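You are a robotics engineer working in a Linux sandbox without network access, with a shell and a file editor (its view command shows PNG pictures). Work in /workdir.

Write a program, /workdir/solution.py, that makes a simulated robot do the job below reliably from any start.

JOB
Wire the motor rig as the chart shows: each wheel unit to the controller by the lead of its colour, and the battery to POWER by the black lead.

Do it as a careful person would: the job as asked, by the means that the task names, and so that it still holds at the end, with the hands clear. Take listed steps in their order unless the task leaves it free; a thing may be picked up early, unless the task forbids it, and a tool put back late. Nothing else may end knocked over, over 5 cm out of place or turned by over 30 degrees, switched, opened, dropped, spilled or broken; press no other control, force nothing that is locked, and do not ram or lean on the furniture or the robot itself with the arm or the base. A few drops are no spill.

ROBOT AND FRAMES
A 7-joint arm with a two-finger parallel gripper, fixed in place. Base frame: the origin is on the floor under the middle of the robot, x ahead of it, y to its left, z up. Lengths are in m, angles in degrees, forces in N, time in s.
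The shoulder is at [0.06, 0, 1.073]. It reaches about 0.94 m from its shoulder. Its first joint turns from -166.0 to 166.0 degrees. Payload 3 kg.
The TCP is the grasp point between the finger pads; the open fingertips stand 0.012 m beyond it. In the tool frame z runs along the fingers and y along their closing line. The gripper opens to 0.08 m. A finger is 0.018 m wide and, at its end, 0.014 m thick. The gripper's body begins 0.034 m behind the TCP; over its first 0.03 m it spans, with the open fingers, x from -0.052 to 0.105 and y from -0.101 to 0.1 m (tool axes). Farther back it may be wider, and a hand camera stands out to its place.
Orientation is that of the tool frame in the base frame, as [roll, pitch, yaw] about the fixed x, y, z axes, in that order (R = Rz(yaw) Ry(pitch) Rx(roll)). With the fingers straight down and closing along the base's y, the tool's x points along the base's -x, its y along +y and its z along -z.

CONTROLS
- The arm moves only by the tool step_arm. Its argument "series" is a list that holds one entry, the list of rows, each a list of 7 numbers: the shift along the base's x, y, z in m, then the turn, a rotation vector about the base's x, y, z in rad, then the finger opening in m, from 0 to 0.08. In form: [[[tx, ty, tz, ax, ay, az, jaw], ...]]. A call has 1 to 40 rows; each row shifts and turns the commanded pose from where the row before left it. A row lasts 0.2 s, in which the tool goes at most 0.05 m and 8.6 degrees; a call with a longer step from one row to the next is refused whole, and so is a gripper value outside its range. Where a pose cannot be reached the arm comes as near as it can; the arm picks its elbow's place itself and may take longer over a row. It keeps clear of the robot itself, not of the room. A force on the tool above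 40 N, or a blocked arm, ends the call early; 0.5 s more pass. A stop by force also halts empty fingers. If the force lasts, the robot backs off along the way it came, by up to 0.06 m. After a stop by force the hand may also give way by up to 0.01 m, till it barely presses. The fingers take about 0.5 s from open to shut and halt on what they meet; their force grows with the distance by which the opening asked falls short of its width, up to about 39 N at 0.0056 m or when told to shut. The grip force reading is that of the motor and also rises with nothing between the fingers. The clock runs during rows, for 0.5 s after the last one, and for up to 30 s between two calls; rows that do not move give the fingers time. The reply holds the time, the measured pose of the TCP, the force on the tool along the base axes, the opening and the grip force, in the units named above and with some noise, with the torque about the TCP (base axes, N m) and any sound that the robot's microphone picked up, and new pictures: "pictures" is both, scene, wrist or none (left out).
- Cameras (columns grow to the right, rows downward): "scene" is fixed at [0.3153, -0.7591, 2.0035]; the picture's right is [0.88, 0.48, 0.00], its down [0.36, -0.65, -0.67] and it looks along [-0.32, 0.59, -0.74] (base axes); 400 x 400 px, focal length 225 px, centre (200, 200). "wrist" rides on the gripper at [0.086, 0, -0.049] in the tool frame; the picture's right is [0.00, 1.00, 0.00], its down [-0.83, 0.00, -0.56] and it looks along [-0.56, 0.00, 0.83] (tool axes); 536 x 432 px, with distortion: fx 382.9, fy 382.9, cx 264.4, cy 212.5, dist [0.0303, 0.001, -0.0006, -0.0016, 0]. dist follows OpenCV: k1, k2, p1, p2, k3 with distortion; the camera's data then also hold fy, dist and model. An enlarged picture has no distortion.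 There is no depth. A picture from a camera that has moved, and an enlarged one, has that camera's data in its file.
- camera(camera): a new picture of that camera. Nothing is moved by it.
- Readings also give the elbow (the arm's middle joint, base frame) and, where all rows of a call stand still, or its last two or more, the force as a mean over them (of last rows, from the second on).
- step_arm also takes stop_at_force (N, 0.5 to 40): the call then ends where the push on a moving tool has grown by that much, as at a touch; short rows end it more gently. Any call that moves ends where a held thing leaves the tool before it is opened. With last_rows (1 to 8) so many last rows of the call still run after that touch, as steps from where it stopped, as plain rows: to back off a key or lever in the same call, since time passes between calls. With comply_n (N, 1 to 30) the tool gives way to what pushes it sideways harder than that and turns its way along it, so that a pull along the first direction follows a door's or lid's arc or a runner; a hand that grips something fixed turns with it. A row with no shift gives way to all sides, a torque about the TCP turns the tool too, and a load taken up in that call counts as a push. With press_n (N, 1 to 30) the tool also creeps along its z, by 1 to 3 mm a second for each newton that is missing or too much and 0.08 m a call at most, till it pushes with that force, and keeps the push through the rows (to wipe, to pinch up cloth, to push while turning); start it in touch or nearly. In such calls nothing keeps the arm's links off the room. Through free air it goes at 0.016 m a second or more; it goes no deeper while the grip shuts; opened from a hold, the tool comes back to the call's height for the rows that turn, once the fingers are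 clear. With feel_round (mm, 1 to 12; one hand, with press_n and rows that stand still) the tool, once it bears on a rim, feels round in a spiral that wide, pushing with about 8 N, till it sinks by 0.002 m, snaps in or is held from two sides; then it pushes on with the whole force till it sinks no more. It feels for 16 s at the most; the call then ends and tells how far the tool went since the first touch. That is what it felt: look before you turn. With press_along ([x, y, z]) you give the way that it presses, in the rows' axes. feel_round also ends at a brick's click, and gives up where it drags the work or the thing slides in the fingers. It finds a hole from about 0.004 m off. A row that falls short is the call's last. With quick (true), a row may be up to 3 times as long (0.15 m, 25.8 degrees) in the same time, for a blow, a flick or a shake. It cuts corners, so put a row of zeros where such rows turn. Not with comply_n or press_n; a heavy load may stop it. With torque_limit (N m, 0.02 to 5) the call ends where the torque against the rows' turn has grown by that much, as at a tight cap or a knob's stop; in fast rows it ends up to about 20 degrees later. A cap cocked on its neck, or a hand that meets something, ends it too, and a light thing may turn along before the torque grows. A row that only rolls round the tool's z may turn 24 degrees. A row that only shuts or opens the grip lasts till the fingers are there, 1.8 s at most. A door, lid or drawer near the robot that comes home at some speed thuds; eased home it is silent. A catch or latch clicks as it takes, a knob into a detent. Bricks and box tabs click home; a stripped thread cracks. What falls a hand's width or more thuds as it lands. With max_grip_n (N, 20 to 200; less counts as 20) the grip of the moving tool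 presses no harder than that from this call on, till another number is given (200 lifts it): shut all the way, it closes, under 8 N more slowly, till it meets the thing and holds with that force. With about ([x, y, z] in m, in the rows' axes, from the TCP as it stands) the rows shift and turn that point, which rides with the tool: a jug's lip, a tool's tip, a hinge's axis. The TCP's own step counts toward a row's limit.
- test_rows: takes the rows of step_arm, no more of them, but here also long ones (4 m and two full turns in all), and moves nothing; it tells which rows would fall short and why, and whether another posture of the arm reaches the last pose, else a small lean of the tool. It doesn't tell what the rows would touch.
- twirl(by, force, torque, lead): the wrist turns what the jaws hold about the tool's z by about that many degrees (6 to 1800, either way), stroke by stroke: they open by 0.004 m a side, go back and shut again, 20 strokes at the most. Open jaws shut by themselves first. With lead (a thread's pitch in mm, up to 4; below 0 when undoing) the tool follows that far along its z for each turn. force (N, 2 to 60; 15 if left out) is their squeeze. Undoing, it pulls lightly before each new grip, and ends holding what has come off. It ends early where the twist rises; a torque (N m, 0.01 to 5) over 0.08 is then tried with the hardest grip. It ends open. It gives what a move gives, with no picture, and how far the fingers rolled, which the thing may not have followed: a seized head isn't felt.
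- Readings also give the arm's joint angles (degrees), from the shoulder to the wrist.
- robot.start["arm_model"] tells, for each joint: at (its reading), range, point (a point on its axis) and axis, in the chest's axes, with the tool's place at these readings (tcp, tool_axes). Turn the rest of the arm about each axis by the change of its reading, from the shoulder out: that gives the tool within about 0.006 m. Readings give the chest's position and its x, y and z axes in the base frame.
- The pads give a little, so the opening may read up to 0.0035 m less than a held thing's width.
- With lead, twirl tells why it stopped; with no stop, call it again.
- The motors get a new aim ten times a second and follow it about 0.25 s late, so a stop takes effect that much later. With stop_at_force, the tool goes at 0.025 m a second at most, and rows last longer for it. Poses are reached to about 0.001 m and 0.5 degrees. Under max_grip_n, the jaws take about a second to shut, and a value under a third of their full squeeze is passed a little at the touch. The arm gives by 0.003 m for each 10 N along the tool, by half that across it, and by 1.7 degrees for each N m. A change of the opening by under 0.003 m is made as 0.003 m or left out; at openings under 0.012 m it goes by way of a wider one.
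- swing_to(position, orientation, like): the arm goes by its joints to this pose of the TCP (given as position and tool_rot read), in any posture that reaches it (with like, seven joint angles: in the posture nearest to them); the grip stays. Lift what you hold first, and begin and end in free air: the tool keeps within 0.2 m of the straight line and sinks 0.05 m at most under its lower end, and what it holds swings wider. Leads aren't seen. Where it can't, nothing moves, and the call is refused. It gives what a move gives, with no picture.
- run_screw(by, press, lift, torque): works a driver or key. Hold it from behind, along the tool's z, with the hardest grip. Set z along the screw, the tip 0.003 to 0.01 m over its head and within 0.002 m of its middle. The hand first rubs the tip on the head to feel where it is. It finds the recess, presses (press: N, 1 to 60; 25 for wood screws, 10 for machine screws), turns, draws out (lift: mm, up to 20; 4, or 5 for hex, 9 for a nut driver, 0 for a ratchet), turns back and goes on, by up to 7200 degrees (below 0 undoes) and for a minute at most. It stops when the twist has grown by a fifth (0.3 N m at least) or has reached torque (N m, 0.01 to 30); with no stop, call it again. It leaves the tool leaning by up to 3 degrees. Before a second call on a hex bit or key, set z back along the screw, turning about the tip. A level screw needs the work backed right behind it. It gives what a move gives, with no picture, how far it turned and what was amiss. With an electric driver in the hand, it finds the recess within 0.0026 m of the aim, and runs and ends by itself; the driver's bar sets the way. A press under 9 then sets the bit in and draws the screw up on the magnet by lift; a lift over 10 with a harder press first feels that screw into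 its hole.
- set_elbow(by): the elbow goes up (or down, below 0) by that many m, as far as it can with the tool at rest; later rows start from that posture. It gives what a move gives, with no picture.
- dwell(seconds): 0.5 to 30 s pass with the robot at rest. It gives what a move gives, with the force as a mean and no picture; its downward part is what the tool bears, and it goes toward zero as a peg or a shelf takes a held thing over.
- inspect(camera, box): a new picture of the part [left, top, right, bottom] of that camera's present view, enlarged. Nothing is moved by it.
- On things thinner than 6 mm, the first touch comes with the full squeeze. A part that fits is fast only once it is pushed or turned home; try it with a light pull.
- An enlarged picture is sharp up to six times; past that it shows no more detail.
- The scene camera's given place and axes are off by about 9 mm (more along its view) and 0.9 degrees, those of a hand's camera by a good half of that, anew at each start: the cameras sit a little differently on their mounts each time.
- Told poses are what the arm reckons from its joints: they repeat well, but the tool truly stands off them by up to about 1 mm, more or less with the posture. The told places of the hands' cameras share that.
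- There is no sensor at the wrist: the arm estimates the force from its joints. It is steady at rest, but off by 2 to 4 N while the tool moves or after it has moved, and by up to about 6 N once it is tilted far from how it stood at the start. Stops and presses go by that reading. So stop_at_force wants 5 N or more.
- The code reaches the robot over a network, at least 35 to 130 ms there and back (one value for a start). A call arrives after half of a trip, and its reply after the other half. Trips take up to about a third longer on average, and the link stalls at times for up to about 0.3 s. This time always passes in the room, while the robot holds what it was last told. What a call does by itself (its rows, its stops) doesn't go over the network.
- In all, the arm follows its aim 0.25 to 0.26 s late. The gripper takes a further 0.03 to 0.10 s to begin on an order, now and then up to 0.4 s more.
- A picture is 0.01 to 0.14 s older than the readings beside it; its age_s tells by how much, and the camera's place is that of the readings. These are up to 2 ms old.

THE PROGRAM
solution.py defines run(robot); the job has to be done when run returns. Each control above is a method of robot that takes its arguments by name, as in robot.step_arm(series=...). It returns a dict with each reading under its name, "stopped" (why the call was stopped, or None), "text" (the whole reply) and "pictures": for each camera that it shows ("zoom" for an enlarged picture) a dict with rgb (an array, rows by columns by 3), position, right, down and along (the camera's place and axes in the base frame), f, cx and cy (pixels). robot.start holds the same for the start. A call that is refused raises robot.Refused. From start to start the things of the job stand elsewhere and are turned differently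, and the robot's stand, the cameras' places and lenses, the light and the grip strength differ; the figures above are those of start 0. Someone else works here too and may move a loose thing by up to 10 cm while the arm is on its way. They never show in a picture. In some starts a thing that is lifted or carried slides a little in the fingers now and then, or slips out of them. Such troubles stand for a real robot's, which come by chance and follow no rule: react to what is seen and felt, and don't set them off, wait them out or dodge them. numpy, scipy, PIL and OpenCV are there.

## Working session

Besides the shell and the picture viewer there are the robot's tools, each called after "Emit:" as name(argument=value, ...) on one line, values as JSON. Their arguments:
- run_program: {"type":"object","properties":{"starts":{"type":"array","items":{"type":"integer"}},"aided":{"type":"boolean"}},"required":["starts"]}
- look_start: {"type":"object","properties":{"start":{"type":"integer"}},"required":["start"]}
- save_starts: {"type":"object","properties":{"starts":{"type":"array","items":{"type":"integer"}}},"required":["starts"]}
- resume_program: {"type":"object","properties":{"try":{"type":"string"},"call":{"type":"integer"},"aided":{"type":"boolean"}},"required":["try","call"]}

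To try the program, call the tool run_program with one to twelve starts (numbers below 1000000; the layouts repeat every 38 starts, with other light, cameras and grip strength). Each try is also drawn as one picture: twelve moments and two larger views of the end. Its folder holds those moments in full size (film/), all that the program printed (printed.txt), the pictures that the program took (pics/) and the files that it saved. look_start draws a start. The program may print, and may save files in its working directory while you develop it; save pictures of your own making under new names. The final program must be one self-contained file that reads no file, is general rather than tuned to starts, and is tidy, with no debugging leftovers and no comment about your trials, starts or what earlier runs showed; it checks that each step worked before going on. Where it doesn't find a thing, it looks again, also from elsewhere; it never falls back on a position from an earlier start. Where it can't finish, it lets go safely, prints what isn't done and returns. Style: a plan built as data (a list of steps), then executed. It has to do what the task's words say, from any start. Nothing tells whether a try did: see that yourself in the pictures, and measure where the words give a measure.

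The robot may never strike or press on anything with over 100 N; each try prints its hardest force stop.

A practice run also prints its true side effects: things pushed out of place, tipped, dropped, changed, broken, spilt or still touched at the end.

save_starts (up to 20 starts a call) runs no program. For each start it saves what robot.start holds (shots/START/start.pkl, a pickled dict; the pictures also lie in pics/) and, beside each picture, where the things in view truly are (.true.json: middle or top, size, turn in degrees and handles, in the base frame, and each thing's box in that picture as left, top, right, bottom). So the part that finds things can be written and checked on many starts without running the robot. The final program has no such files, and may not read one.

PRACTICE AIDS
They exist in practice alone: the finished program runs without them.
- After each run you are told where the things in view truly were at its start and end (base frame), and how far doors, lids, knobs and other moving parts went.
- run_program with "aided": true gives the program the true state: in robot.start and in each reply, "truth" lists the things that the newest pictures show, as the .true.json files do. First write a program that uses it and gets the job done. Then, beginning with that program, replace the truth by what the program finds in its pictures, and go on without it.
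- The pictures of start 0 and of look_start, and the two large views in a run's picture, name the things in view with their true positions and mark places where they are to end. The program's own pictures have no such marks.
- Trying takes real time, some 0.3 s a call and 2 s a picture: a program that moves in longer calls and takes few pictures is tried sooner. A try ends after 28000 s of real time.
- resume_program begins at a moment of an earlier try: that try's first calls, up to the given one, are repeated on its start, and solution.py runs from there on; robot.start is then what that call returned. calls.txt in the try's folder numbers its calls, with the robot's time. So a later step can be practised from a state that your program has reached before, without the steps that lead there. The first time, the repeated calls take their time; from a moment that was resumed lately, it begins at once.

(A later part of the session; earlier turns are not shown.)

```bash
cd /workdir; sed -n 420,930p solution.py
```

```text
        socket.y = y
    return moved(values), seen.reshape(len(views), len(ys), -1).mean(axis=2)


def gap_at(view, rig, socket):
    """How far the body of the plug in this socket stands off the panel; None if there is no plug."""
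    a, b, c = BODY_LENGTH / 2, BODY_WIDTH[socket.colour] / 2, BODY_HEIGHT / 2
    seat = rig @ socket.seat
    back = grid([-a], np.linspace(-b, b, 9)[1:-1], np.linspace(-c, c, 9)[1:5])
    if sample(view.mask(socket.colour), view.project(seat, back)).mean() < 0.6:
        return None
    half = np.array([[[-a, 5 * MM, -c], [-a, b, -c]],                   # back face, below
                     [[-a, 0, c], [-a, b, c]],                          # back face, above
                     [[a - 0.5 * MM, 0, c], [a - 0.5 * MM, b, c]]])     # front, above
    edges = np.r_[half, half * [1, -1, 1]]
    tried = grid(np.arange(-2, 9.1, 0.25) * MM, np.arange(-2, 5))   # gap, and sag in degrees
    edges = np.array([apply(pose(a - gap, pitch=-sag) @ pose(-a), edges) for gap, sag in tried])
    strength = np.linalg.norm(contrast(view, view.project(seat, edges), 1), axis=-1)
    return tried[np.argmax(np.sqrt(strength).sum(axis=1)), 0]


def is_home(view, rig, socket, limit):
    gap = gap_at(view, rig, socket)
    return gap is not None and gap < limit


# ---------------------------------------------------------------- the plugs

@dataclass(eq=False)
class Plug:
    """A plug that lies on the table, in the rig's frame."""
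    colour: str
    x: float
    y: float
    yaw: float = 0.0
    roll: float = 0.0
    score: float = 0.0

    @cached_property
    def section(self):
        """Width and height as it lies."""
        return np.abs(pose(roll=self.roll)[1:3, 1:3]) @ [BODY_WIDTH[self.colour], BODY_HEIGHT]

    @cached_property
    def frame(self):
        return pose(self.x, self.y, self.section[1] / 2 - SOCKET_HEIGHT, self.yaw, 0, self.roll)

    def distance(self, other):
        return np.hypot(self.x - other.x, self.y - other.y)


def plug_parts(colour):
    """Corner points of a plug's body, its sleeve and the first bit of its cable."""
    def ring(x, radius):
        angles = np.arange(12) * np.pi / 6
        return np.c_[np.full(12, x), radius * np.cos(angles), radius * np.sin(angles)]

    back, side = -BODY_LENGTH / 2, BODY_WIDTH[colour] / 2
    end = back - SLEEVE_LENGTH
    return (grid([back, -back - 0.5 * MM], [-side, side], [-BODY_HEIGHT / 2, BODY_HEIGHT / 2]),
            np.r_[ring(back, 4 * MM), ring(end, 2.8 * MM)],
            np.r_[ring(end, 2 * MM), ring(end - 12 * MM, 2 * MM)])


def match_plug(view, mask, rig, plug, reach):
    """Slide the plug's outline over the mask, seen from above, to where it fits best."""
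    cell, half = 0.5 * MM, 84
    slack = int(reach / cell)
    middle = plug.frame[:3, 3]
    eye = (inverse(rig) @ view.camera())[:3, 3]
    shape = np.zeros((2 * half + 1,) * 2, np.float32)
    for part in plug_parts(plug.colour):
        rays = apply(plug.frame, part) - eye
        flat = eye + rays * (middle[2] - eye[2]) / rays[:, 2:]
        fill_hull(shape, (flat - middle)[:, :2] / cell + half, 1)
    rim = cv2.dilate(shape, np.ones((13, 13), np.uint8)) - shape
    steps = np.arange(-half - slack, half + slack + 1) * cell
    patch = sample(mask, view.project(rig, middle + np.stack(np.meshgrid(steps, steps, [0]), axis=-1)[:, :, 0]))
    scores = cv2.matchTemplate(patch, (shape - 0.8 * rim) / shape.sum(), cv2.TM_CCORR)
    _, score, _, (column, row) = cv2.minMaxLoc(cv2.GaussianBlur(scores, (0, 0), 0.8))
    return Plug(plug.colour, plug.x + (column - slack) * cell, plug.y + (row - slack) * cell,
                (plug.yaw + 180) % 360 - 180, plug.roll, score)


def refine_plug(view, rig, plug):
    """Fit the body's edges to the picture; the score then also counts how many of them are there."""
    half = np.array([BODY_LENGTH - MM, BODY_WIDTH[plug.colour], BODY_HEIGHT]) / 2
    middle = np.array([-0.5 * MM, 0, 0])
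    frame = rig @ plug.frame
    eye = (inverse(frame) @ view.camera())[:3, 3]
    edges = []
    for axis, (s, t), end in itertools.product(range(3), grid([-1, 1], [-1, 1]), (-0.85, 0.85)):
        side = np.roll([0, s, t], axis)
        if (side * eye - half).max() > 0.12 * np.linalg.norm(eye):
            edges.append(middle + half * [side, np.roll([end, s, t], axis)])
    edges = apply(pose(roll=plug.roll), edges)
    frame = frame @ pose(roll=-plug.roll)
    pixel = np.linalg.norm(eye) / view.focal[0]
    steps = np.arange(-3.5, 3.6, 0.5) * MM
    tried = grid(steps, steps, [0], np.arange(-16, 17, 2))
    turns = Rotation.from_euler("z", tried[:, 3:], degrees=True).as_matrix()
    points = np.einsum("nij,ekj->neki", turns, edges) + tried[:, None, None, :3]
    strength = np.linalg.norm(contrast(view, view.project(frame, points), max(1.0, 0.5 * MM / pixel)), axis=-1)
    start = tried[np.argmax(np.sqrt(strength).sum(axis=1))]
    values, seen = fit_edges([view], lambda v, p: v.project(frame @ pose(*p), edges), start,
                             [2 * MM, 2 * MM, 0.1 * MM, 5], (2,), noise=0.35)
    if seen.mean() < 0.6:
        return replace(plug, score=(plug.score + 0.55) / 2)
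    x, y, _ = apply(inverse(rig) @ frame, values[:3])
    return replace(plug, x=x, y=y, yaw=plug.yaw + values[3], score=(plug.score + seen.mean()) / 2)


def cable_share(view, mask, frame):
    """How much of a cable shows behind the plug that is at frame."""
    fan = grid(np.arange(2, 21, 2), np.linspace(-0.5, 0.5, 7))
    points = np.c_[-21 - fan[:, 0], fan[:, 0] * fan[:, 1], -0.2 * fan[:, 0]] * MM
    return sample(mask, view.project(frame, points)).reshape(-1, 7).max(axis=1).mean()


def fit_plug(view, mask, rig, guess):
    """The plug near guess that fits the picture best, once for each way round."""
    def matched(plug, turns, reach):
        return max((match_plug(view, mask, rig, replace(plug, yaw=plug.yaw + turn), reach) for turn in turns),
                   key=lambda fit: fit.score)

    rough = matched(guess, range(0, 360, 15), 10 * MM)
    for way in (0, 180):
        plug = matched(matched(rough, range(way - 16, way + 17, 4), 4 * MM), range(-3, 4), 2 * MM)
        if plug.score > 0.45:
            plug = refine_plug(view, rig, plug)
            yield replace(plug, score=plug.score - 0.2 * (1 - cable_share(view, mask, rig @ plug.frame)))


def overhung(view, rig, plug):
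    """Whether another lead may hang over the plug, where it would come between the fingers."""
    column = grid(np.arange(-9, 10, 3), np.arange(-10, 11), np.arange(8, 34, 5)) * MM
    pixels = view.project(rig @ plug.frame @ pose(roll=-plug.roll), column)
    return sample(view.other_leads(plug.colour), pixels).mean() > 0.06


def crossed(view, frame, colour):
    """Whether another lead hides a part of the top of the plug that is at frame."""
    size = [BODY_LENGTH, BODY_WIDTH[colour], BODY_HEIGHT]
    top = grid(np.linspace(-0.5, 0.3, 9), np.linspace(-0.4, 0.4, 17), [0.5]) * size
    return sample(view.other_leads(colour), view.project(frame, top)).mean() > 0.05


def free_stretches(view, rig, plug):
    """Follow the plug's cable, and give a frame on it wherever no other lead is near."""
    def share(mask, frame, points):
        return sample(mask, view.project(rig @ frame, points * MM)).mean()

    own, others = view.mask(plug.colour), view.other_leads(plug.colour)
    stretch = grid(np.arange(-10, 0), np.arange(-2, 3), [0])
    room = grid(np.arange(-14, 15, 2), np.arange(-24, 25, 2), [0, 15, 30])
    frame = plug.frame @ pose(-BODY_LENGTH / 2 - SLEEVE_LENGTH, roll=-plug.roll)
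    for count in range(9):
        frame = max((frame @ pose(yaw=turn) for turn in range(-27, 28, 3)), key=lambda f: share(own, f, stretch))
        if share(np.maximum(own, others), frame, stretch) < 0.5:
            return
        frame = frame @ pose(-10 * MM, 0, -0.5 * MM)
        if count > 0 and share(others, frame, room) < 0.01:
            yield frame


def spot_plugs(view, rig, colour, thorough=True):
    """The plugs of this colour that lie in front of the rig, the clearest first; unless thorough, only clear ones."""
    mask = np.maximum(view.mask(colour), 0.4 * view.other_leads(colour))    # other leads may hide a part
    level = BODY_HEIGHT / 2 - SOCKET_HEIGHT
    table = np.stack(np.meshgrid(np.arange(-0.42, 0, MM), np.arange(-0.65, 0.65, MM), [level]), axis=-1)[:, :, 0]
    flat = sample(mask, view.project(rig, table))
    bridged = cv2.morphologyEx((flat > 0.5).astype(np.uint8), cv2.MORPH_CLOSE, np.ones((9, 9), np.uint8))
    solid = bridged * (flat > 0.3)
    solid[:, -2:] = 0
    girth = cv2.distanceTransform(solid, cv2.DIST_L2, 5)
    plugs = []
    for _ in range(8):
        peak = np.unravel_index(np.argmax(girth), girth.shape)
        if girth[peak] < 5.5:
            break
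        if girth[peak] > 22:
            labels, _ = ndimage.label(girth > 4)
            girth[labels == labels[peak]] = 0
            continue
        cv2.circle(girth, (int(peak[1]), int(peak[0])), 17, 0, -1)
        x, y, _ = table[peak]
        fits = list(fit_plug(view, mask, rig, Plug(colour, x, y)))
        if thorough and fits and max(fit.score for fit in fits) < 0.87:      # it may lie on a cable, or on edge
            for roll in (-30, 30) if colour == "black" else (-25, 25, -50, 50, 90):
                rolled = fit_plug(view, mask, rig, Plug(colour, x, y, roll=roll))
                fits += [replace(fit, score=fit.score - 0.03) for fit in rolled]
        for fit in fits:
            corners = view.project(rig @ fit.frame, np.concatenate(plug_parts(colour)[:2]))
            whole = sample(view.unhidden, corners).min() > 0.5
            if whole and fit.score > (0.62 if thorough else 0.8) and fit.x < -8 * MM:
                plugs.append(fit)
    plugs.sort(key=lambda plug: -plug.score)
    return [p for i, p in enumerate(plugs) if all(p.distance(q) > 12 * MM for q in plugs[:i])]


# ---------------------------------------------------------------- the plug in the fingers

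def held_edges(colour):
    """The edges of a plug's body that the camera sees between the fingers."""
    a, b, c = BODY_LENGTH / 2 / MM, BODY_WIDTH[colour] / 2 / MM, BODY_HEIGHT / 2 / MM - 0.07
    half = MM * np.array([
        [[-a, 4.2, -c], [-a, b - 0.5, -c]],         # back face, below
        [[-a, 0, c], [-a, b - 1.2, c]],             # back face, above
        [[-a, b, 0.4 - c], [-a, b, 2.2 - c]],       # back face, side
        [[-a, b, 2.2 - c], [-a, b, 4.2 - c]],
        [[-a, b, 0], [-a, b, c - 2.5]],
        [[a - 0.4, 0, c], [a - 0.4, b - 2.5, c]],   # front, above
    ])
    return np.r_[half, half * [1, -1, 1]]


def hold_frame(x, y, z, tilt, yaw=0.0, roll=0.0):
    """A plug in the tool's frame, from its place and nose-down tilt with the hand at its usual lean."""
    return inverse(hand(0, 0, 0)) @ pose(x, y, z, yaw, tilt, roll)


def fit_held(view, colour, guess):
    """Measure how the plug sits in the fingers: hold_frame's values, and the share of its edges that fit."""
    edges = held_edges(colour)
    rear = edges[:, 0, 0] < 0
    level = view.tool @ inverse(hand(0, 0, 0))
    free = np.array([1, 0, 1, 1, 0, 0])     # the pads hold the other values at zero

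    def strengths(tried, gap, used=rear):
        turns = Rotation.from_euler("xyz", tried[:, [5, 3, 4]], degrees=True).as_matrix()
        points = np.einsum("nij,ekj->neki", turns, edges[used]) + tried[:, None, None, :3]
        return np.log1p(np.linalg.norm(contrast(view, view.project(level, points), gap), axis=-1) / 2).sum(axis=1)

    def refine(start, doubt, reaches, used):
        return fit_edges([view], lambda v, p: v.project(v.tool @ hold_frame(*p), edges[used]), start,
                         [3 * MM, 0.3 * MM, 3 * MM, doubt, 0.2, 1.5], reaches, noise=0.5, prior=start * free)

    steps = np.arange(-7, 7.1, 0.5) * MM
    tried = guess * free + grid(2 * steps[4:-4], [0], steps, np.arange(-36, 37, 4), [0], [0])
    score = strengths(tried, 5)
    starts = [np.array(guess)]
    for _ in range(3):
        starts.append(tried[np.argmax(score)])
        score[np.all(np.abs(tried - starts[-1])[:, :4] < [2.5 * MM, 1, 2.5 * MM, 10], axis=1)] = 0
    fits = []
    for best, credit in zip(starts, (1.5, 0, 0, 0)):
        for size, gap in ((1.0, 3), (0.4, 1.5)):
            steps = np.arange(-3, 3.1) * size
            few = steps[2:-2]
            tried = best + grid(0.5 * MM * steps, 0.25 * MM * few, 0.4 * MM * steps, 1.5 * steps, [0], 2 * few)
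            best = tried[np.argmax(strengths(tried, gap))]
        best, seen = refine(best, 10, (2.5, 2), rear)
        shown = view.holds(view.project(view.tool @ hold_frame(*best), edges[rear]), 4).all(axis=1)
        merit = strengths(best[None], 1.2)[0] + credit - abs(best[3] - guess[3]) / 15
        fits.append((merit, best, seen.sum() / max(shown.sum(), 5)))
    _, best, share = max(fits, key=lambda fit: fit[0])

    # The back face alone gives the tilt to a few degrees; the front edge, or else the known tilt, settles it.
    likely = 0.3 * best[3] + 0.7 * guess[3] if abs(best[3] - guess[3]) < 4.5 else best[3]
    corner = edges[0, 0] * [1, 0, 1]
    pivot = best[:3] + apply(pose(pitch=best[3]), corner)
    tried = np.array([[*(pivot - apply(pose(pitch=tilt), corner)), tilt, *best[4:]]
                      for tilt in likely + np.arange(-5, 5.1, 0.25)])
    score = np.maximum(strengths(tried, 1.5, ~rear), 3.0) - ((tried[:, 3] - likely) / 4) ** 2
    return refine(tried[np.argmax(score)], 1.0, (4, 2.5), ~rear | (edges[:, 0, 1] != 0))[0], share


class Held:
    """The plug in the fingers, which square it up between their pads."""

    def __init__(self, socket, frame, origin):
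        level = hand(0, 0, 0) @ frame
        tilt = -np.degrees(np.arcsin(level[2, 0]))
        self.forward = level[0, 0] > 0      # the pins point away from the camera
        self.values = np.array([level[0, 3], 0, level[2, 3], tilt, 0 if self.forward else 180, 0])
        self.socket = socket
        self.colour = socket.colour
        self.origin = origin                # the tool's pose above where it was taken
        self.on_edge = False
        self.tangled = False                # another lead is between the fingers too

    @property
    def frame(self):
        return hold_frame(*self.values)

    @property
    def tip(self):
        return self.frame @ pose(BODY_LENGTH / 2 + PIN_LENGTH[self.colour])

    def covered(self, view):
        """Whether another lead lies over the plug, or a coloured one across the fingers."""
        pad = grid([9], np.arange(2, 11), np.arange(-8, 5)) * MM + [0, BODY_WIDTH[self.colour] / 2, 0]
        coloured = np.max([view.colours[colour] for colour in COLOURS[:3]], axis=0).astype(np.float32)
        return (crossed(view, view.tool @ self.frame, self.colour)
                or sample(coloured, view.project(view.tool, np.r_[pad, pad * [1, -1, 1]])).mean() > 0.05)


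# ---------------------------------------------------------------- room for the hand

def obstacles(sockets, plugs):
    """What stands on the table, as blocks: the frame at the middle of the top, half length and half width."""
    ys = [socket.y for socket in sockets]
    middle, half = (max(ys) + min(ys)) / 2, (max(ys) - min(ys)) / 2
    blocks = [(pose(0.05, middle, 21 * MM), 0.05, half + 0.05),     # the units
              (pose(0.27, middle, 0.4), 0.2, 1.0)]                  # the chart behind them
    for socket in sockets:
        if socket.unit == "wheel unit":
            blocks.append((pose(0.045, socket.y, 39 * MM), 0.024, 0.024))
        if socket.filled:
            blocks.append((raised(socket.seat, 8 * MM), BODY_LENGTH / 2, BODY_WIDTH[socket.colour] / 2))
            blocks.append((pose(-BODY_LENGTH, socket.y, 5 * MM), SLEEVE_LENGTH, 3 * MM))
    for plug in plugs:
        blocks.append((raised(plug.frame, plug.section[1] / 2), BODY_LENGTH / 2, plug.section[0] / 2))
        blocks.append((raised(plug.frame, 4 * MM), BODY_LENGTH / 2 + SLEEVE_LENGTH, 5 * MM))
    return blocks


def clearance(tool, jaw, blocks, solid=False):
    """Least height of the hand above the table and the blocks. With solid, the gap between the fingers counts."""
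    across = np.linspace(-101, 101, 21)
    finger = np.r_[grid([-9, 0, 9], [0, 5, 10, 14], [12]), grid([-10.5, 0, 10.5], [0, 9, 18], [-5]),
                   grid([-10.5, 0, 10.5], [22, 27], [-17])] * MM + [0, jaw / 2, 0]
    parts = [finger, finger * [1, -1, 1],
             grid([-19, 0, 19], across, [-34]) * MM, grid([-28, 28], across, [-60]) * MM,
             grid([-52, -40], across[5:-5], [-46]) * MM, grid([45, 75, 105], across[5:-5], [-34]) * MM]
    if solid:
        parts.append(grid(np.linspace(-0.03, 0.03, 7), np.linspace(-jaw / 2, jaw / 2, 7), [0.008]))
    points = apply(tool, np.concatenate(parts))
    least = points[:, 2].min() + SOCKET_HEIGHT
    for frame, *half in blocks:
        local = apply(inverse(frame), points)
        least = local[np.all(np.abs(local[:, :2]) < np.add(half, 2 * MM), axis=1), 2].min(initial=least)
    return least


def grasps(plug, blocks, best_lean, best_spare):
    """The ways to take the plug that leave the hand room, the squarest first: the tool's pose and the opening."""
    best_tip = np.clip(plug.roll, -16, 16) if abs(plug.roll) < 60 else 0
    choices = [
        {0: 0, 180: 40},                                            # from behind or from the front
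        {0: 0, 6: 2, -6: 2, 12: 5, -12: 5, 17: 9, -17: 9},          # turned against the plug
        {tip: abs(tip - best_tip) for tip in range(-16, 17, 4)},    # tipped to the side
        {best_lean: 0, best_lean + 6: 2, best_lean - 4: 3, best_lean - 8: 5},
        {GRIP_HEIGHT: 0, GRIP_HEIGHT + 3.5 * MM: 12},
        {-2 * MM: 0, -6 * MM: 3, -11 * MM: 14, 8 * MM: 14},         # along the plug
        {best_spare: 0, 5 * MM: 1.5},                               # spare opening
    ]
    for way in sorted(itertools.product(*choices), key=lambda way: sum(c[k] for c, k in zip(choices, way))):
        side, twist, tip, lean, above, along, spare = way
        tool = plug.frame @ pose(along, roll=tip - plug.roll) @ hand(0, 0, above, side + twist, lean)
        jaw = plug.section[0] + spare + 22 * MM * np.radians(abs(twist)) + 14 * MM * np.radians(abs(tip - best_tip))
        if abs(heading(-tool[:3, 0])) < 125 and clearance(tool, jaw, blocks) > MM:
            yield tool, jaw


def pinches(view, rig, plug, by_body):
    """Ways to draw a plug out, by its body, however it is turned, or by its cable: tool's pose, opening and shift."""
    if by_body:
        span = np.abs(plug.frame[1, :3]) @ [BODY_LENGTH, BODY_WIDTH[plug.colour], BODY_HEIGHT]
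        for lean in (LEAN, 2 * LEAN):
            yield hand(min(plug.x, -17 * MM), plug.y, REST_HEIGHT + 3 * MM, lean=lean), span + 8 * MM, [-90 * MM, 0]
    for frame in free_stretches(view, rig, plug):
        for yaw, lean in ((np.clip(heading(frame[:3, 0]), -60, 60), LEAN), (0, 2 * LEAN)):
            yield hand(*frame[:2, 3], REST_HEIGHT - 3 * MM, yaw, lean), 18 * MM, (frame - plug.frame)[:2, 3]


# ---------------------------------------------------------------- the order of the work

def lead_shape(right, left):
    """Points along a springy lead, from the plug at one frame to the plug at the other."""
    start, end = (apply(frame, [-BODY_LENGTH / 2, 0, 0])[:2] for frame in (right, left))
    along = (np.arange(45) + 0.5) / 45
    even = np.radians((heading(right[:3, 0]) + 180) * (1 - along) + heading(left[:3, 0]) * along)

    def points(bends):
        angles = even + np.sin(np.pi * np.outer(along, [1, 2])) @ bends
        return start + np.cumsum(np.c_[np.cos(angles), np.sin(angles)], axis=0) * LEAD_LENGTH / len(along)

    bends = least_squares(lambda bends: points(bends)[-1] - end, [0.0, 0.0]).x
    return np.vstack([right[:2, 3], start, points(bends), left[:2, 3]])


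def crowding(frame, cable):
    """From 0 to 1: how likely the fingers are to catch this cable when they take the plug at frame."""
    spine = apply(frame, np.outer([-20, -10, 0, 10], [MM, 0, 0]))[:, :2]
    return 1 / (1 + (np.linalg.norm(cable[:, None] - spine, axis=2).min() / (24 * MM)) ** 4)


class Forecast:
    """Foresees where the leads will lie, from the frame of the loose plug for each free socket.

    A stage of the work is given as the set of sockets that are still waiting.
    """

    def __init__(self, sockets, places):
        self.places = places
        self.pairs = {c: sorted((s for s in sockets if s.colour == c), key=lambda s: s.y) for c in COLOURS}
        self.shapes = {}

    def ends(self, colour, waiting):
        return {s: self.places[s] if s in waiting else s.seat for s in self.pairs[colour]}

    def cable(self, colour, waiting):
        key = (colour, *(s in waiting for s in self.pairs[colour]))
        if key not in self.shapes:
            self.shapes[key] = lead_shape(*self.ends(colour, waiting).values())
        return self.shapes[key]

    def other_cables(self, socket, waiting):
        return [self.cable(colour, waiting) for colour in COLOURS if colour != socket.colour]

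    def risk(self, socket, waiting):
        """How much other leads are in the way at this socket's plug; those that lie flat count less."""
        place = self.places[socket]
        lifted = 2.0 if place[0, 3] > -70 * MM else 1.0
        return sum((0.35 if set(pair) <= set(waiting) else lifted) * crowding(place, self.cable(colour, waiting))
                   for colour, pair in self.pairs.items() if colour != socket.colour)

    def order(self):
        """The order of the free sockets in which the leads are least in each other's way."""
        def cost(socket, waiting):
            right, left = self.ends(socket.colour, waiting - {socket}).values()
            crossing = np.clip(1 - (left - right)[1, 3] / (60 * MM), 0, 1)
            risk = self.risk(socket, waiting)
            return crossing + min(risk, 0.6 + 0.1 * risk)

        @lru_cache(maxsize=None)
        def best(waiting):
            ways = [(cost(s, waiting) + best(waiting - {s})[0], [s] + best(waiting - {s})[1])
                    for s in self.places if s in waiting]
            return min(ways, key=lambda way: way[0], default=(0.0, []))

        return best(frozenset(self.places))[1]

    def moves_aside(self, order):
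        """For each plug that would get buried: its socket, the turn before which to move it, and the cables to shun."""
        for turn, socket in enumerate(order):
            risks = [self.risk(socket, order[earlier:]) - 0.01 * earlier for earlier in range(turn + 1)]
            if risks[-1] > min(risks) + 0.4:
                yield socket, np.argmin(risks), self.other_cables(socket, order[turn:])

    def drawback(self, socket, frame, cables):
        """How ill a spot suits this socket's plug: on a lead, its own lead on a plug, or that lead out of shape."""
        right, left = {**self.ends(socket.colour, self.places), socket: frame}.values()
        span, own = (left - right)[:2, 3], lead_shape(right, left)
        return (sum(crowding(frame, cable) for cable in self.other_cables(socket, self.places) + list(cables))
                + 0.6 * sum(crowding(place, own) for s, place in self.places.items() if s.colour != socket.colour)
                + np.abs(span - np.clip(span, [-0.08, 0.07], [0.08, 0.28])) @ [3, 8])


# ---------------------------------------------------------------- the arm

class Arm:
    """Moves the tool to poses, and keeps track of the pose that the robot is commanded to."""

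    def __init__(self, robot):
        self.robot = robot
        self.reading = robot.start
        self.shoulder = np.array(robot.start["chest position"]) + robot.start["arm_model"]["point"][0]
        self.mount = Mount()
        self.aim = self.tool
        self.aim_count = 1      # readings that the estimate of the commanded pose rests on
        self.jaw = min(self.opening, 0.08)
        self.sounds = set()
        self.last_view = None

    @property
    def tool(self):
        return pose(*self.reading["position"], *self.reading["tool_rot"][::-1])

    @property
    def opening(self):
        return self.reading["gripper_width"]

    @property
    def force(self):
        return np.array(self.reading.get("mean force", self.reading["contact_force"]))

    def rows(self, goals, step):
        rows = []
        for start, end in zip([self.aim, *goals], goals):
            shift, turn = end[:3, 3] - start[:3, 3], turn_between(start, end)
            count = int(max(np.linalg.norm(shift) / step, np.degrees(np.linalg.norm(turn)) / 8)) + 1
            rows += [[*(shift / count).tolist(), *(turn / count).tolist(), float(self.jaw)]] * count
        return rows

    def move(self, *goals, jaw=None, step=0.04, rest=0, look=False, touching=False, roughly=False, **options):
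        """Go through these poses, then rest for some rows.

        A move that is meant to be touching tells whether nothing stopped it; any other must not be stopped,
        and has to arrive unless it is only meant roughly.
        """
        if jaw is not None:
            self.jaw = jaw
        rows = self.rows(goals, step) + [[0.0] * 6 + [float(self.jaw)]] * rest
        for first in range(0, len(rows), 40):
            if look and first + 40 >= len(rows):
                options["pictures"] = "wrist"
            self.reading = self.robot.step_arm(series=[rows[first:first + 40]], **options)
            self.sounds |= {sound for sound in ("snap", "pop") if sound in str(self.reading.get("heard"))}
            if self.reading["stopped"]:
                break
        if self.reading["stopped"] or "press_n" in options:
            self.aim, self.aim_count = self.tool, 0
            if not touching:
                raise Trouble(f"the arm was {self.reading['stopped']}")
        else:
            self.aim = goals[-1].copy() if goals else self.aim
            if touching:
                self.aim_count = min(self.aim_count, 2)
            elif goals:
```

```bash
cd /workdir; sed -n 930,1465p solution.py
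```

```text
            elif goals:
                self.track()
                if not roughly and np.linalg.norm((self.tool - goals[-1])[:3, 3]) > 8 * MM:
                    raise Trouble("the hand did not get there")
        return not self.reading["stopped"]

    def track(self):
        """In free air the tool scatters round the commanded pose, so the readings are averaged."""
        shift, turn = (self.tool - self.aim)[:3, 3], turn_between(self.aim, self.tool)
        lost = np.linalg.norm(shift) > 1.6 * MM or np.degrees(np.linalg.norm(turn)) > 1.0
        self.aim_count = 1 if lost else min(self.aim_count + 1, 6)
        self.aim = shifted(self.aim, shift / self.aim_count)
        self.aim[:3, :3] = Rotation.from_rotvec(turn / self.aim_count).as_matrix() @ self.aim[:3, :3]

    def lift_elbow(self):
        """The elbow wanders aside over many moves, till joints come to their ends."""
        outward, elbow = (np.array(self.reading[part]) - self.shoulder for part in ("position", "elbow"))
        if abs(np.cross(outward, elbow)[2]) > 0.09 * np.linalg.norm(outward[:2]):
            self.reading = self.robot.set_elbow(by=0.3)
            self.aim_count = 0

    def grip(self, jaw):
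        self.move(jaw=jaw, rest=2, touching=True)

    def look(self, *goals, **options):
        self.move(*goals, rest=2, look=True, **options)
        view = View(self.reading["pictures"]["wrist"], self.mount, self.opening)
        if len(self.mount.samples) < 6:
            self.mount.note(self.tool, view.told)
        self.last_view = view
        return view

    def zoom(self, points):
        """An enlarged picture of these points of the tool's frame."""
        view = self.last_view
        pixels = view.project(view.tool, points)
        low = np.clip(pixels.min(axis=0), 0, view.size - 60)
        high = np.clip(pixels.max(axis=0), low + 60, view.size)
        reply = self.robot.inspect(camera="wrist", box=[int(v) for v in (*low, *high)])
        return View(reply["pictures"]["zoom"], self.mount, self.opening)


# ---------------------------------------------------------------- the job

class Job:
    """What is known of the rig and the plugs, and the actions that the plan's steps consist of."""

    def __init__(self, robot):
        self.arm = Arm(robot)
        self.rig = None
        self.sockets = []
        self.plugs = {colour: [] for colour in COLOURS}     # loose plugs, as last seen
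        self.held = None
        self.blocked = []                                   # where the fingers did not get down to a plug
        self.tips = itertools.cycle((0, 50, -50))           # degrees by which to tip a plug that stands on edge

    def find_rig(self, attempt):
        """Look outward from above: toward bright colours if any show, else farther and farther round."""
        bearing = heading(self.arm.tool[:3, 3] - self.arm.shoulder)
        waiting = [bearing + turn for turn in (0, -35, 35, -70, 70, -105, 105, -140, 140)]
        outward = hand((0.45, 0.55, 0.38)[attempt], 0, 0.08, lean=5)
        done = []
        while waiting and len(done) < 14:
            goal = waiting.pop(0)
            if abs(goal) > 140 or any(abs(goal - other) < 8 for other in done):
                continue
            arc = np.linspace(bearing, goal, int(abs(goal - bearing) / 20) + 2)[1:]
            view = self.arm.look(*[pose(*self.arm.shoulder, yaw=a) @ outward for a in arc], jaw=LOOK_JAW, roughly=True)
            bearing = goal
            done.append(goal)
            if len(done) == 1:
                gauge_camera([view], search=True)
            self.rig = spot_controller(view)
            if self.rig is not None:
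                return
            rows, columns = np.nonzero(view.mask("red") + view.mask("green"))
            if len(rows) > 100:
                ray = view.rays([[np.median(columns), np.median(rows)]])[0]
                waiting.insert(0, heading(view.camera()[:3, 3] + 0.55 * ray - self.arm.shoulder))
        raise Trouble("the controller is nowhere to be seen")

    def survey(self, attempt):
        """Find all sockets, and measure them and the camera's seat from far and near."""
        x, y, z = ((-0.25, 0.14, 0.3), (-0.2, 0.16, 0.26), (-0.27, 0.11, 0.34))[attempt]
        far = [self.look_from(hand(x, side * y, z, lean=0)) for side in (1, -1)]
        if not gauge_camera(far, search=True):
            raise Trouble("the finger pads are not made out")
        self.rig = next((rig for rig in map(spot_controller, far) if rig is not None), self.rig)
        for reaches in ((4, 2), (3, 2)):
            self.sockets = spot_sockets(far, self.rig)
            if len(self.sockets) < 3:
                raise Trouble("the sockets are not made out")
            self.rig, _ = fit_rig(far, self.rig, self.sockets, reaches, camera_play=0.01)
        near = self.look_along_face()
        self.rig = align_rig(far + near, self.rig, self.sockets)
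        for reaches in ((5, 3), (2,)):
            gauge_camera(far + near, search=False)
            self.rig, seen = fit_rig(far + near, self.rig, self.sockets, reaches, camera_play=0.5)
        if len(self.sockets) < 2 * len(COLOURS) or seen[len(far):].max(axis=0).min() < 0.6 - 0.15 * attempt:
            raise Trouble("not all sockets are made out")
        for view in far:
            self.note_plugs(view)

    def free(self, colour):
        """The sockets of this colour that wait for a plug, from right to left."""
        return sorted((s for s in self.sockets if s.colour == colour and not s.filled), key=lambda s: s.y)

    def note_plugs(self, view, wanted=COLOURS):
        """Find the loose plugs in this picture, by colour, and remember them."""
        found = {colour: spot_plugs(view, self.rig, colour, thorough=colour in wanted)
                 for colour in COLOURS if self.free(colour)}
        for colour, plugs in found.items():
            count, known = len(self.free(colour)), self.plugs[colour]
            del plugs[count:]
            for plug in plugs:
                same = min(known, key=plug.distance, default=None)
                if same and (plug.distance(same) < 25 * MM or len(known) + len(plugs) > count):
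                    known.remove(same)
            self.plugs[colour] = (plugs + known)[:count]
        return found

    def find_plugs(self, attempt):
        """Look over the table till every loose plug has been seen."""
        lookouts = [hand(x, y, z, yaw, 0) for x, y, z, yaw in LOOKOUTS[3 * attempt:][:3]]
        while any(len(self.plugs[colour]) < len(self.free(colour)) for colour in COLOURS):
            if not lookouts:
                raise Trouble("some are not to be seen")
            self.note_plugs(self.look_from(lookouts.pop(0)))

    # ------------------------------------------------------------ moving about

    @property
    def place(self):
        """The tool's commanded pose in the rig's frame."""
        return inverse(self.rig) @ self.arm.aim

    def at_height(self, height):
        return raised(self.arm.aim, height - self.place[2, 3])

    def carry(self, *goals, **options):
        """Move the held plug slowly, and go back if it or a lead is caught."""
        start = self.arm.aim
        try:
            self.arm.move(*goals, stop_at_force=CATCH_FORCE, **options)
        except Trouble:
            self.check_grip()
            self.held.tangled = True
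            self.arm.move(start, stop_at_force=CATCH_FORCE, touching=True)
            raise

    def draw_back(self):
        """Get the held plug away from the sockets, and out from under the plugs in them or whatever held it down."""
        frame = inverse(self.rig) @ self.arm.tool @ self.held.frame
        outline = apply(frame, grid([-23, 23], [-7, 7], [0]) * MM)
        on_table = frame[2, 3] < -BODY_HEIGHT
        way = outline[:, 0].max() + 10 * MM
        if any(socket.filled and np.abs(outline[:, 1] - socket.y).min() < 25 * MM for socket in self.sockets):
            way += BODY_LENGTH + SLEEVE_LENGTH
        if on_table and self.held.tangled:
            way = max(way, 40 * MM)
        if way > 4 * MM:
            self.arm.move(shifted(self.arm.tool, self.rig[:3, :3] @ [-way, 0, 2 * MM * on_table]), step=4 * MM)

    def rise(self):
        """Go straight up to where the hand is above the rig and the leads."""
        if self.place[2, 3] > TRAVEL_HEIGHT - 3 * MM:
            return
        if self.held is None:
            self.arm.move(self.at_height(TRAVEL_HEIGHT), stop_at_force=2 * CATCH_FORCE)
        else:
            self.draw_back()
            self.carry(self.at_height(TRAVEL_HEIGHT))

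    def lower(self, goal, force):
        """Go down, gently at the end, and tell whether the hand got there before it met this force."""
        near = self.arm.aim[2, 3] < goal[2, 3] + 20 * MM
        if near or self.arm.move(raised(goal, 18 * MM), stop_at_force=CATCH_FORCE, touching=True):
            self.arm.move(goal, step=2.5 * MM, stop_at_force=force, touching=True)
        return self.arm.aim[2, 3] < goal[2, 3] + 2 * MM

    def look_from(self, place, roughly=True):
        self.rise()
        self.arm.lift_elbow()
        return self.arm.look(self.rig @ place, jaw=LOOK_JAW, roughly=roughly)

    def look_at_face(self, y):
        return self.look_from(hand(-0.05, y, 0.085), roughly=False)

    def look_along_face(self):
        ys = [socket.y for socket in self.sockets]
        return [self.look_at_face(y) for y in np.linspace(min(ys) + 0.055, max(ys) - 0.055, 4)]

    def obstacles(self, but=None):
        loose = [plug for plugs in self.plugs.values() for plug in plugs if plug is not but]
        return obstacles(self.sockets, loose)

    # ------------------------------------------------------------ fetching a plug

    def plug_for(self, socket):
        """The left plug of a lead is for its left socket, so that the lead gets no twist."""
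        plugs = sorted(self.plugs[socket.colour], key=lambda plug: plug.y)
        return plugs[min(self.free(socket.colour).index(socket), len(plugs) - 1)] if plugs else None

    def forecast(self):
        plugs = {socket: self.plug_for(socket) for socket in self.sockets if not socket.filled}
        return Forecast(self.sockets, {s: plug.frame if plug else s.seat for s, plug in plugs.items()})

    def locate(self, socket):
        """Get a close look at the plug for this socket; search the table if it is not where it was."""
        colour = socket.colour
        lookouts = [hand(x, np.clip(socket.y + y, -0.42, 0.42), z, yaw, 0) for x, y, z, yaw in LOOKOUTS]
        for turn in (1, 0, -1) * 2:
            # Both ends have to be seen to tell left from right; later on, any loose end will do.
            while lookouts and len(self.plugs[colour]) < (len(self.free(colour)) if len(lookouts) > 4 else 1):
                self.note_plugs(self.look_from(lookouts.pop(0)), [colour])
            plug = self.plug_for(socket)
            if plug is None:
                break
            over = pose(plug.x, plug.y, yaw=turn * np.clip(plug.yaw, -45, 45))
            self.plugs[colour].remove(plug)
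            view = self.look_from(over @ hand(-0.01, 0, TRAVEL_HEIGHT))
            found = self.note_plugs(view, [colour])[colour]
            for seen in found:
                if seen.distance(plug) < 20 * MM:
                    return seen, view
            self.plugs[colour] = found
        raise Trouble(f"no loose {colour} plug is to be seen")

    def lean_for(self, socket):
        """Toward the end of its reach the arm needs the wrist farther back."""
        distance = np.linalg.norm(apply(self.rig, [0, socket.y, 0]) - self.arm.shoulder)
        return LEAN + np.clip((distance - 0.865) / (3.3 * MM), 0, 9)

    def take(self, socket, frame, grasp, jaw):
        """Come down from above and shut the fingers on the plug that is at frame."""
        above = raised(self.rig @ grasp, TRAVEL_HEIGHT - grasp[2, 3])
        self.arm.move(above, jaw=jaw, step=0.02)
        if self.lower(self.rig @ grasp, force=7):
            self.arm.grip(0.0)
            if not self.dropped:
                self.held = Held(socket, inverse(self.arm.tool) @ self.rig @ frame, above)
                self.blocked = []
                return
        else:
            self.blocked = [grasp[:2, 3], *self.blocked[:1]]
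        self.let_go()
        raise Trouble("the fingers missed the plug")

    def choose_grasp(self, socket, plug, attempt):
        """The best grasp, if any, where the fingers have not been blocked; every third time they open wider."""
        best = None
        for grasp, jaw in grasps(plug, self.obstacles(but=plug), self.lean_for(socket), (7, 7, 12)[attempt % 3] * MM):
            best = best or (grasp, jaw)
            if all(np.linalg.norm(grasp[:2, 3] - place) > 6 * MM for place in self.blocked):
                return grasp, jaw
        return best

    def drag_out(self, plug, by_body):
        """Pinch the plug or its cable and draw it along the table. Tells whether the hand had room for that."""
        arm, blocks = self.arm, self.obstacles(but=plug)
        view = self.look_from(pose(plug.x, plug.y, yaw=np.clip(plug.yaw, -45, 45)) @ hand(-0.06, 0, TRAVEL_HEIGHT))
        for place, jaw, (x, y) in pinches(view, self.rig, plug, by_body):
            if clearance(place, jaw, blocks) > 0:
                arm.move(raised(self.rig @ place, TRAVEL_HEIGHT - place[2, 3]), jaw=jaw, step=0.02)
                self.lower(self.rig @ place, force=5)
                arm.grip(0.0)
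                away = shifted(arm.tool, self.rig[:3, :3] @ [x, y, 2 * MM])
                arm.move(away, stop_at_force=CATCH_FORCE, touching=True)
                self.let_go()
                known = self.plugs[plug.colour]
                known[known.index(plug)] = replace(plug, x=plug.x + x, y=plug.y + y)
                return True
        return False

    def risk(self, socket):
        forecast = self.forecast()
        return forecast.risk(socket, forecast.places)

    def hemmed_in(self, socket, plug, view):
        """Whether another lead crosses the plug or hangs right beside it, or the fingers have been blocked there."""
        return (crossed(view, self.rig @ plug.frame, plug.colour) or self.risk(socket) > 0.8
                or any(np.hypot(x - plug.x, y - plug.y) < 25 * MM for x, y in self.blocked))

    def pick(self, socket, attempt):
        """Take the plug for this socket, lift it, and see whether it alone has come along.

        A plug that the fingers cannot well get at is drawn out first.
        """
        plug, view = self.locate(socket)
        grasp = self.choose_grasp(socket, plug, attempt)
        hemmed_in = attempt % 3 < 2 and self.hemmed_in(socket, plug, view)
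        if (grasp is None or hemmed_in) and self.drag_out(plug, by_body=not hemmed_in):
            plug, view = self.locate(socket)
            grasp = self.choose_grasp(socket, plug, attempt)
        if grasp is None:
            raise Trouble("the hand has no room at the plug")
        buried = attempt < 3 and self.risk(socket) > 0.5 and overhung(view, self.rig, plug)
        self.take(socket, plug.frame, *grasp)
        self.plugs[plug.colour].remove(plug)
        arm, held = self.arm, self.held
        self.rise()
        view = arm.look()
        self.check_grip()
        excess = arm.opening + PAD_GIVE - BODY_WIDTH[plug.colour]
        held.on_edge = excess < -4 * MM
        held.tangled = buried or held.covered(view) or (abs(excess) > MM and not held.on_edge)

    @property
    def dropped(self):
        return self.arm.opening < BODY_HEIGHT - 4 * MM

    def check_grip(self):
        if self.dropped:
            raise Trouble("the plug slipped out of the fingers")

    def note_release(self):
        """Remember that the plug is to be looked for under the hand."""
        frame = inverse(self.rig) @ self.arm.tool @ self.held.frame
        plug = Plug(self.held.colour, min(frame[0, 3], -30 * MM), frame[1, 3], heading(frame[:3, 0]))
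        self.plugs[plug.colour].insert(0, plug)

    def let_go(self):
        """Open and rise. A lead that is caught on a finger falls off above the place where it was caught."""
        arm, held, self.held = self.arm, self.held, None
        arm.grip(min(arm.opening + 8 * MM, 0.08))
        top = self.at_height(max(TRAVEL_HEIGHT, self.place[2, 3]) + 10 * MM)
        free = arm.move(top, stop_at_force=7, touching=True)
        if held is not None and (held.tangled or held.on_edge or not free):
            arm.move(held.origin, jaw=LOOK_JAW, rest=2, stop_at_force=CATCH_FORCE, touching=True)
            arm.move(raised(arm.aim, 50 * MM), stop_at_force=CATCH_FORCE, touching=True)
        self.rise()

    def resting_place(self, cables, height):
        """The tool's pose that puts the held plug down clear of the leads and these cables, pointing at the rig."""
        held, blocks, forecast = self.held, self.obstacles(), self.forecast()
        here = self.place[:2, 3]
        side = 2 * forecast.pairs[held.colour].index(held.socket) - 1
        yaw = 0 if held.forward else -110 * side
        tip = next(self.tips) if held.on_edge else 0

        def cost(spot):
            way = np.linalg.norm(spot - here)
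            return (forecast.drawback(held.socket, pose(*spot), cables) + 2 * way + abs(spot[1] - held.socket.y)
                    + 2 * (held.tangled and way < 50 * MM))

        spots = sorted(grid(np.arange(-0.21, -0.045, 0.02), here[1] + np.arange(-0.12, 0.121, 0.012)), key=cost)
        places = [pose(x, y, height, yaw, 0, tip) @ hand(0, 0, 0) for x, y in spots]
        return next((place for place in places if clearance(place, 0.04, blocks, solid=True) > 0), places[0])

    def lay_down(self, cables=()):
        """Put the held plug down at a good place or, if it cannot be carried there, where it is.

        A plug that is held on edge is tipped and let go a little above the table, so that it comes to lie flat.
        """
        height = REST_HEIGHT + (48 if self.held.on_edge else 1) * MM
        with suppress(Trouble):
            self.check_grip()
            self.rise()
            self.carry(raised(self.rig @ self.resting_place(cables, height), TRAVEL_HEIGHT - height))
        if not self.dropped:
            self.lower(self.at_height(height), force=6)
        self.note_release()
        self.let_go()

    # ------------------------------------------------------------ plugging in

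    def before(self, socket, depth, z=0.0):
        """The tool's pose that puts the ends of the held plug's pins this deep into the socket."""
        return self.rig @ pose(depth, socket.y, z) @ inverse(self.held.tip)

    def depth(self):
        return (inverse(self.rig) @ self.arm.tool @ self.held.tip)[0, 3]

    def present(self, socket):
        """Bring the plug before its socket and measure, against the table, how it sits in the fingers."""
        arm, held = self.arm, self.held
        self.rise()
        self.carry(self.before(socket, -45 * MM, z=30 * MM), self.before(socket, -45 * MM, z=8 * MM))
        arm.look()
        self.check_grip()
        view = arm.zoom(apply(held.frame, grid([-18, 18], [-14, 14], [-16, 13]) * MM))
        held.values, share = fit_held(view, held.colour, held.values)
        if share < 0.55:
            raise Trouble("the plug in the fingers is not made out")
        home = inverse(self.rig) @ self.before(socket, PIN_LENGTH[held.colour] - 1.5 * MM)
        height, tilt = held.values[2:4]
        if clearance(home, arm.opening, self.obstacles()) < 0 or height < -16 * MM or tilt > 24:
            raise Trouble("the plug has slid too far in the fingers")

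    def push(self, steps, limit, to_click=True):
        """Push on by these steps (mm) till the force is over the limit, or the plug clicks."""
        arm, inward = self.arm, self.rig[:3, 0]
        for step in steps:
            if -arm.force @ inward > limit or (to_click and "snap" in arm.sounds):
                return
            arm.move(shifted(arm.aim, step * MM * inward), step=1.2 * MM, rest=2, touching=True)
            self.check_grip()

    def insert(self, socket):
        """Plug in; where the pins bear on the rim, feel round for the holes."""
        arm = self.arm
        for radius in (3, 5):
            self.present(socket)
            self.carry(self.before(socket, -9 * MM), rest=1)
            for depth in (-4.5, -1.5):
                arm.move(self.before(socket, depth * MM), step=4 * MM, rest=1)
            arm.sounds.discard("snap")
            self.push([5], PUSH_LIMIT)
            if self.depth() < 1.3 * MM:
                arm.move(shifted(arm.tool, -MM * self.rig[:3, 0]), step=2 * MM, touching=True)
                arm.move(rest=2, press_n=9, feel_round=radius, press_along=self.rig[:3, 0].tolist(), touching=True)
            if self.depth() > 1.3 * MM:
                self.push([3, 3, 2.5, 2, 2, 2, 2], PUSH_LIMIT)
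            if "snap" in arm.sounds:
                return self.leave_in(socket)
        raise Trouble("the plug does not click in")

    def leave_in(self, socket):
        """Seat the plug against the panel, ease off and let go."""
        self.push([2, 2], SEAT_FORCE, to_click=False)
        self.arm.move(shifted(self.arm.tool, MM * self.rig[:3, 0]), step=2 * MM, touching=True)
        socket.filled = True
        self.let_go()

    def press_home(self, socket, gap):
        """Take hold of a plug that is partly in, and push it all the way."""
        frame = pose(-gap) @ socket.seat
        grasp = frame @ hand(-3 * MM, 0, GRIP_HEIGHT - 2 * MM, lean=self.lean_for(socket))
        self.take(socket, frame, grasp, BODY_WIDTH[socket.colour] + 9 * MM)
        socket.tries += 1
        self.arm.sounds.discard("snap")
        self.push([2] * 9, PUSH_LIMIT)
        self.leave_in(socket)

    def empty_hand(self):
        if self.held is not None:
            self.lay_down()
        self.rise()

    def move_aside(self, socket, cables, attempt):
        """Put the plug for this socket where these cables will not come to lie."""
        self.empty_hand()
        self.pick(socket, attempt)
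        self.lay_down(cables)

    def connect(self, socket, attempt):
        """Fetch the plug and plug it in."""
        self.empty_hand()
        socket.filled = False
        if "pop" in self.arm.sounds:
            self.review()
        gap = gap_at(self.look_at_face(socket.y), self.rig, socket) if socket.tries else None
        if gap is not None:
            return self.press_home(socket, max(gap, 0.0))
        self.pick(socket, attempt)
        if self.held.tangled:
            raise Trouble("the plug has to be freed from another lead first")
        if self.held.on_edge or not self.held.forward:
            raise Trouble("the plug has to be turned first")
        socket.tries += 1
        self.insert(socket)

    def review(self):
        """Look which plugs are still home; less strictly after a second push, unless one was heard to come loose."""
        loosened = "pop" in self.arm.sounds
        self.arm.sounds.discard("pop")
        views = self.look_along_face()
        for socket in self.sockets:
            limit = (1.6 if loosened or socket.tries < 2 else 2.4) * MM
            view = min(views, key=lambda view: abs((inverse(self.rig) @ view.tool)[1, 3] - socket.y))
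            if socket.filled and not is_home(view, self.rig, socket, limit):
                socket.filled = is_home(self.look_at_face(socket.y), self.rig, socket, limit)

    def check(self, attempt):
        self.empty_hand()
        self.review()
        if not all(socket.filled for socket in self.sockets):
            raise Trouble("not every plug is home")

    def withdraw(self, attempt):
        self.empty_hand()
        self.arm.move(self.rig @ hand(-0.2, 0, 0.3, lean=0), jaw=LOOK_JAW)


# ---------------------------------------------------------------- the plan

@dataclass
class Step:
    name: str
    action: Callable    # is told how many attempts went before, and raises Trouble if it does not work
    attempts: int = 3
    vital: bool = False     # the steps after it cannot do without it


def survey_plan(job):
    return [Step("find the rig", job.find_rig, vital=True),
            Step("measure the sockets", job.survey, vital=True),
            Step("find the plugs", job.find_plugs)]


def wiring_plan(job):
    forecast = job.forecast()
    order = forecast.order()
    moves = list(forecast.moves_aside(order))
    plan = []
    for turn, socket in enumerate(order):
        plan += [Step(f"move aside the {other}", partial(job.move_aside, other, cables))
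                 for other, when, cables in moves if when == turn]
        plan.append(Step(f"connect the {socket}", partial(job.connect, socket), ATTEMPTS))
    return plan + [Step("check the wiring", job.check, attempts=1, vital=True)]


def execute(plan, robot):
    """Take the steps in turn, each anew after a mishap. Tells whether the vital ones worked."""
    for step in plan:
        for attempt in range(step.attempts):
            try:
                step.action(attempt)
                break
            except (Trouble, robot.Refused) as trouble:
                print(f"{step.name}: {trouble}")
        else:
            if step.vital:
                return False
    return True


def run(robot):
    job = Job(robot)
    if not execute(survey_plan(job), robot):
        print("Not done: no lead is plugged in.")
        return
    wired = any(execute(wiring_plan(job), robot) for _ in range(ROUNDS))
    execute([Step("take the hand away", job.withdraw)], robot)
    missing = [f"the {socket}" for socket in job.sockets if not socket.filled]
    print("The rig is wired." if wired else f"Not done: {', '.join(missing) or 'the last check'}.")
```

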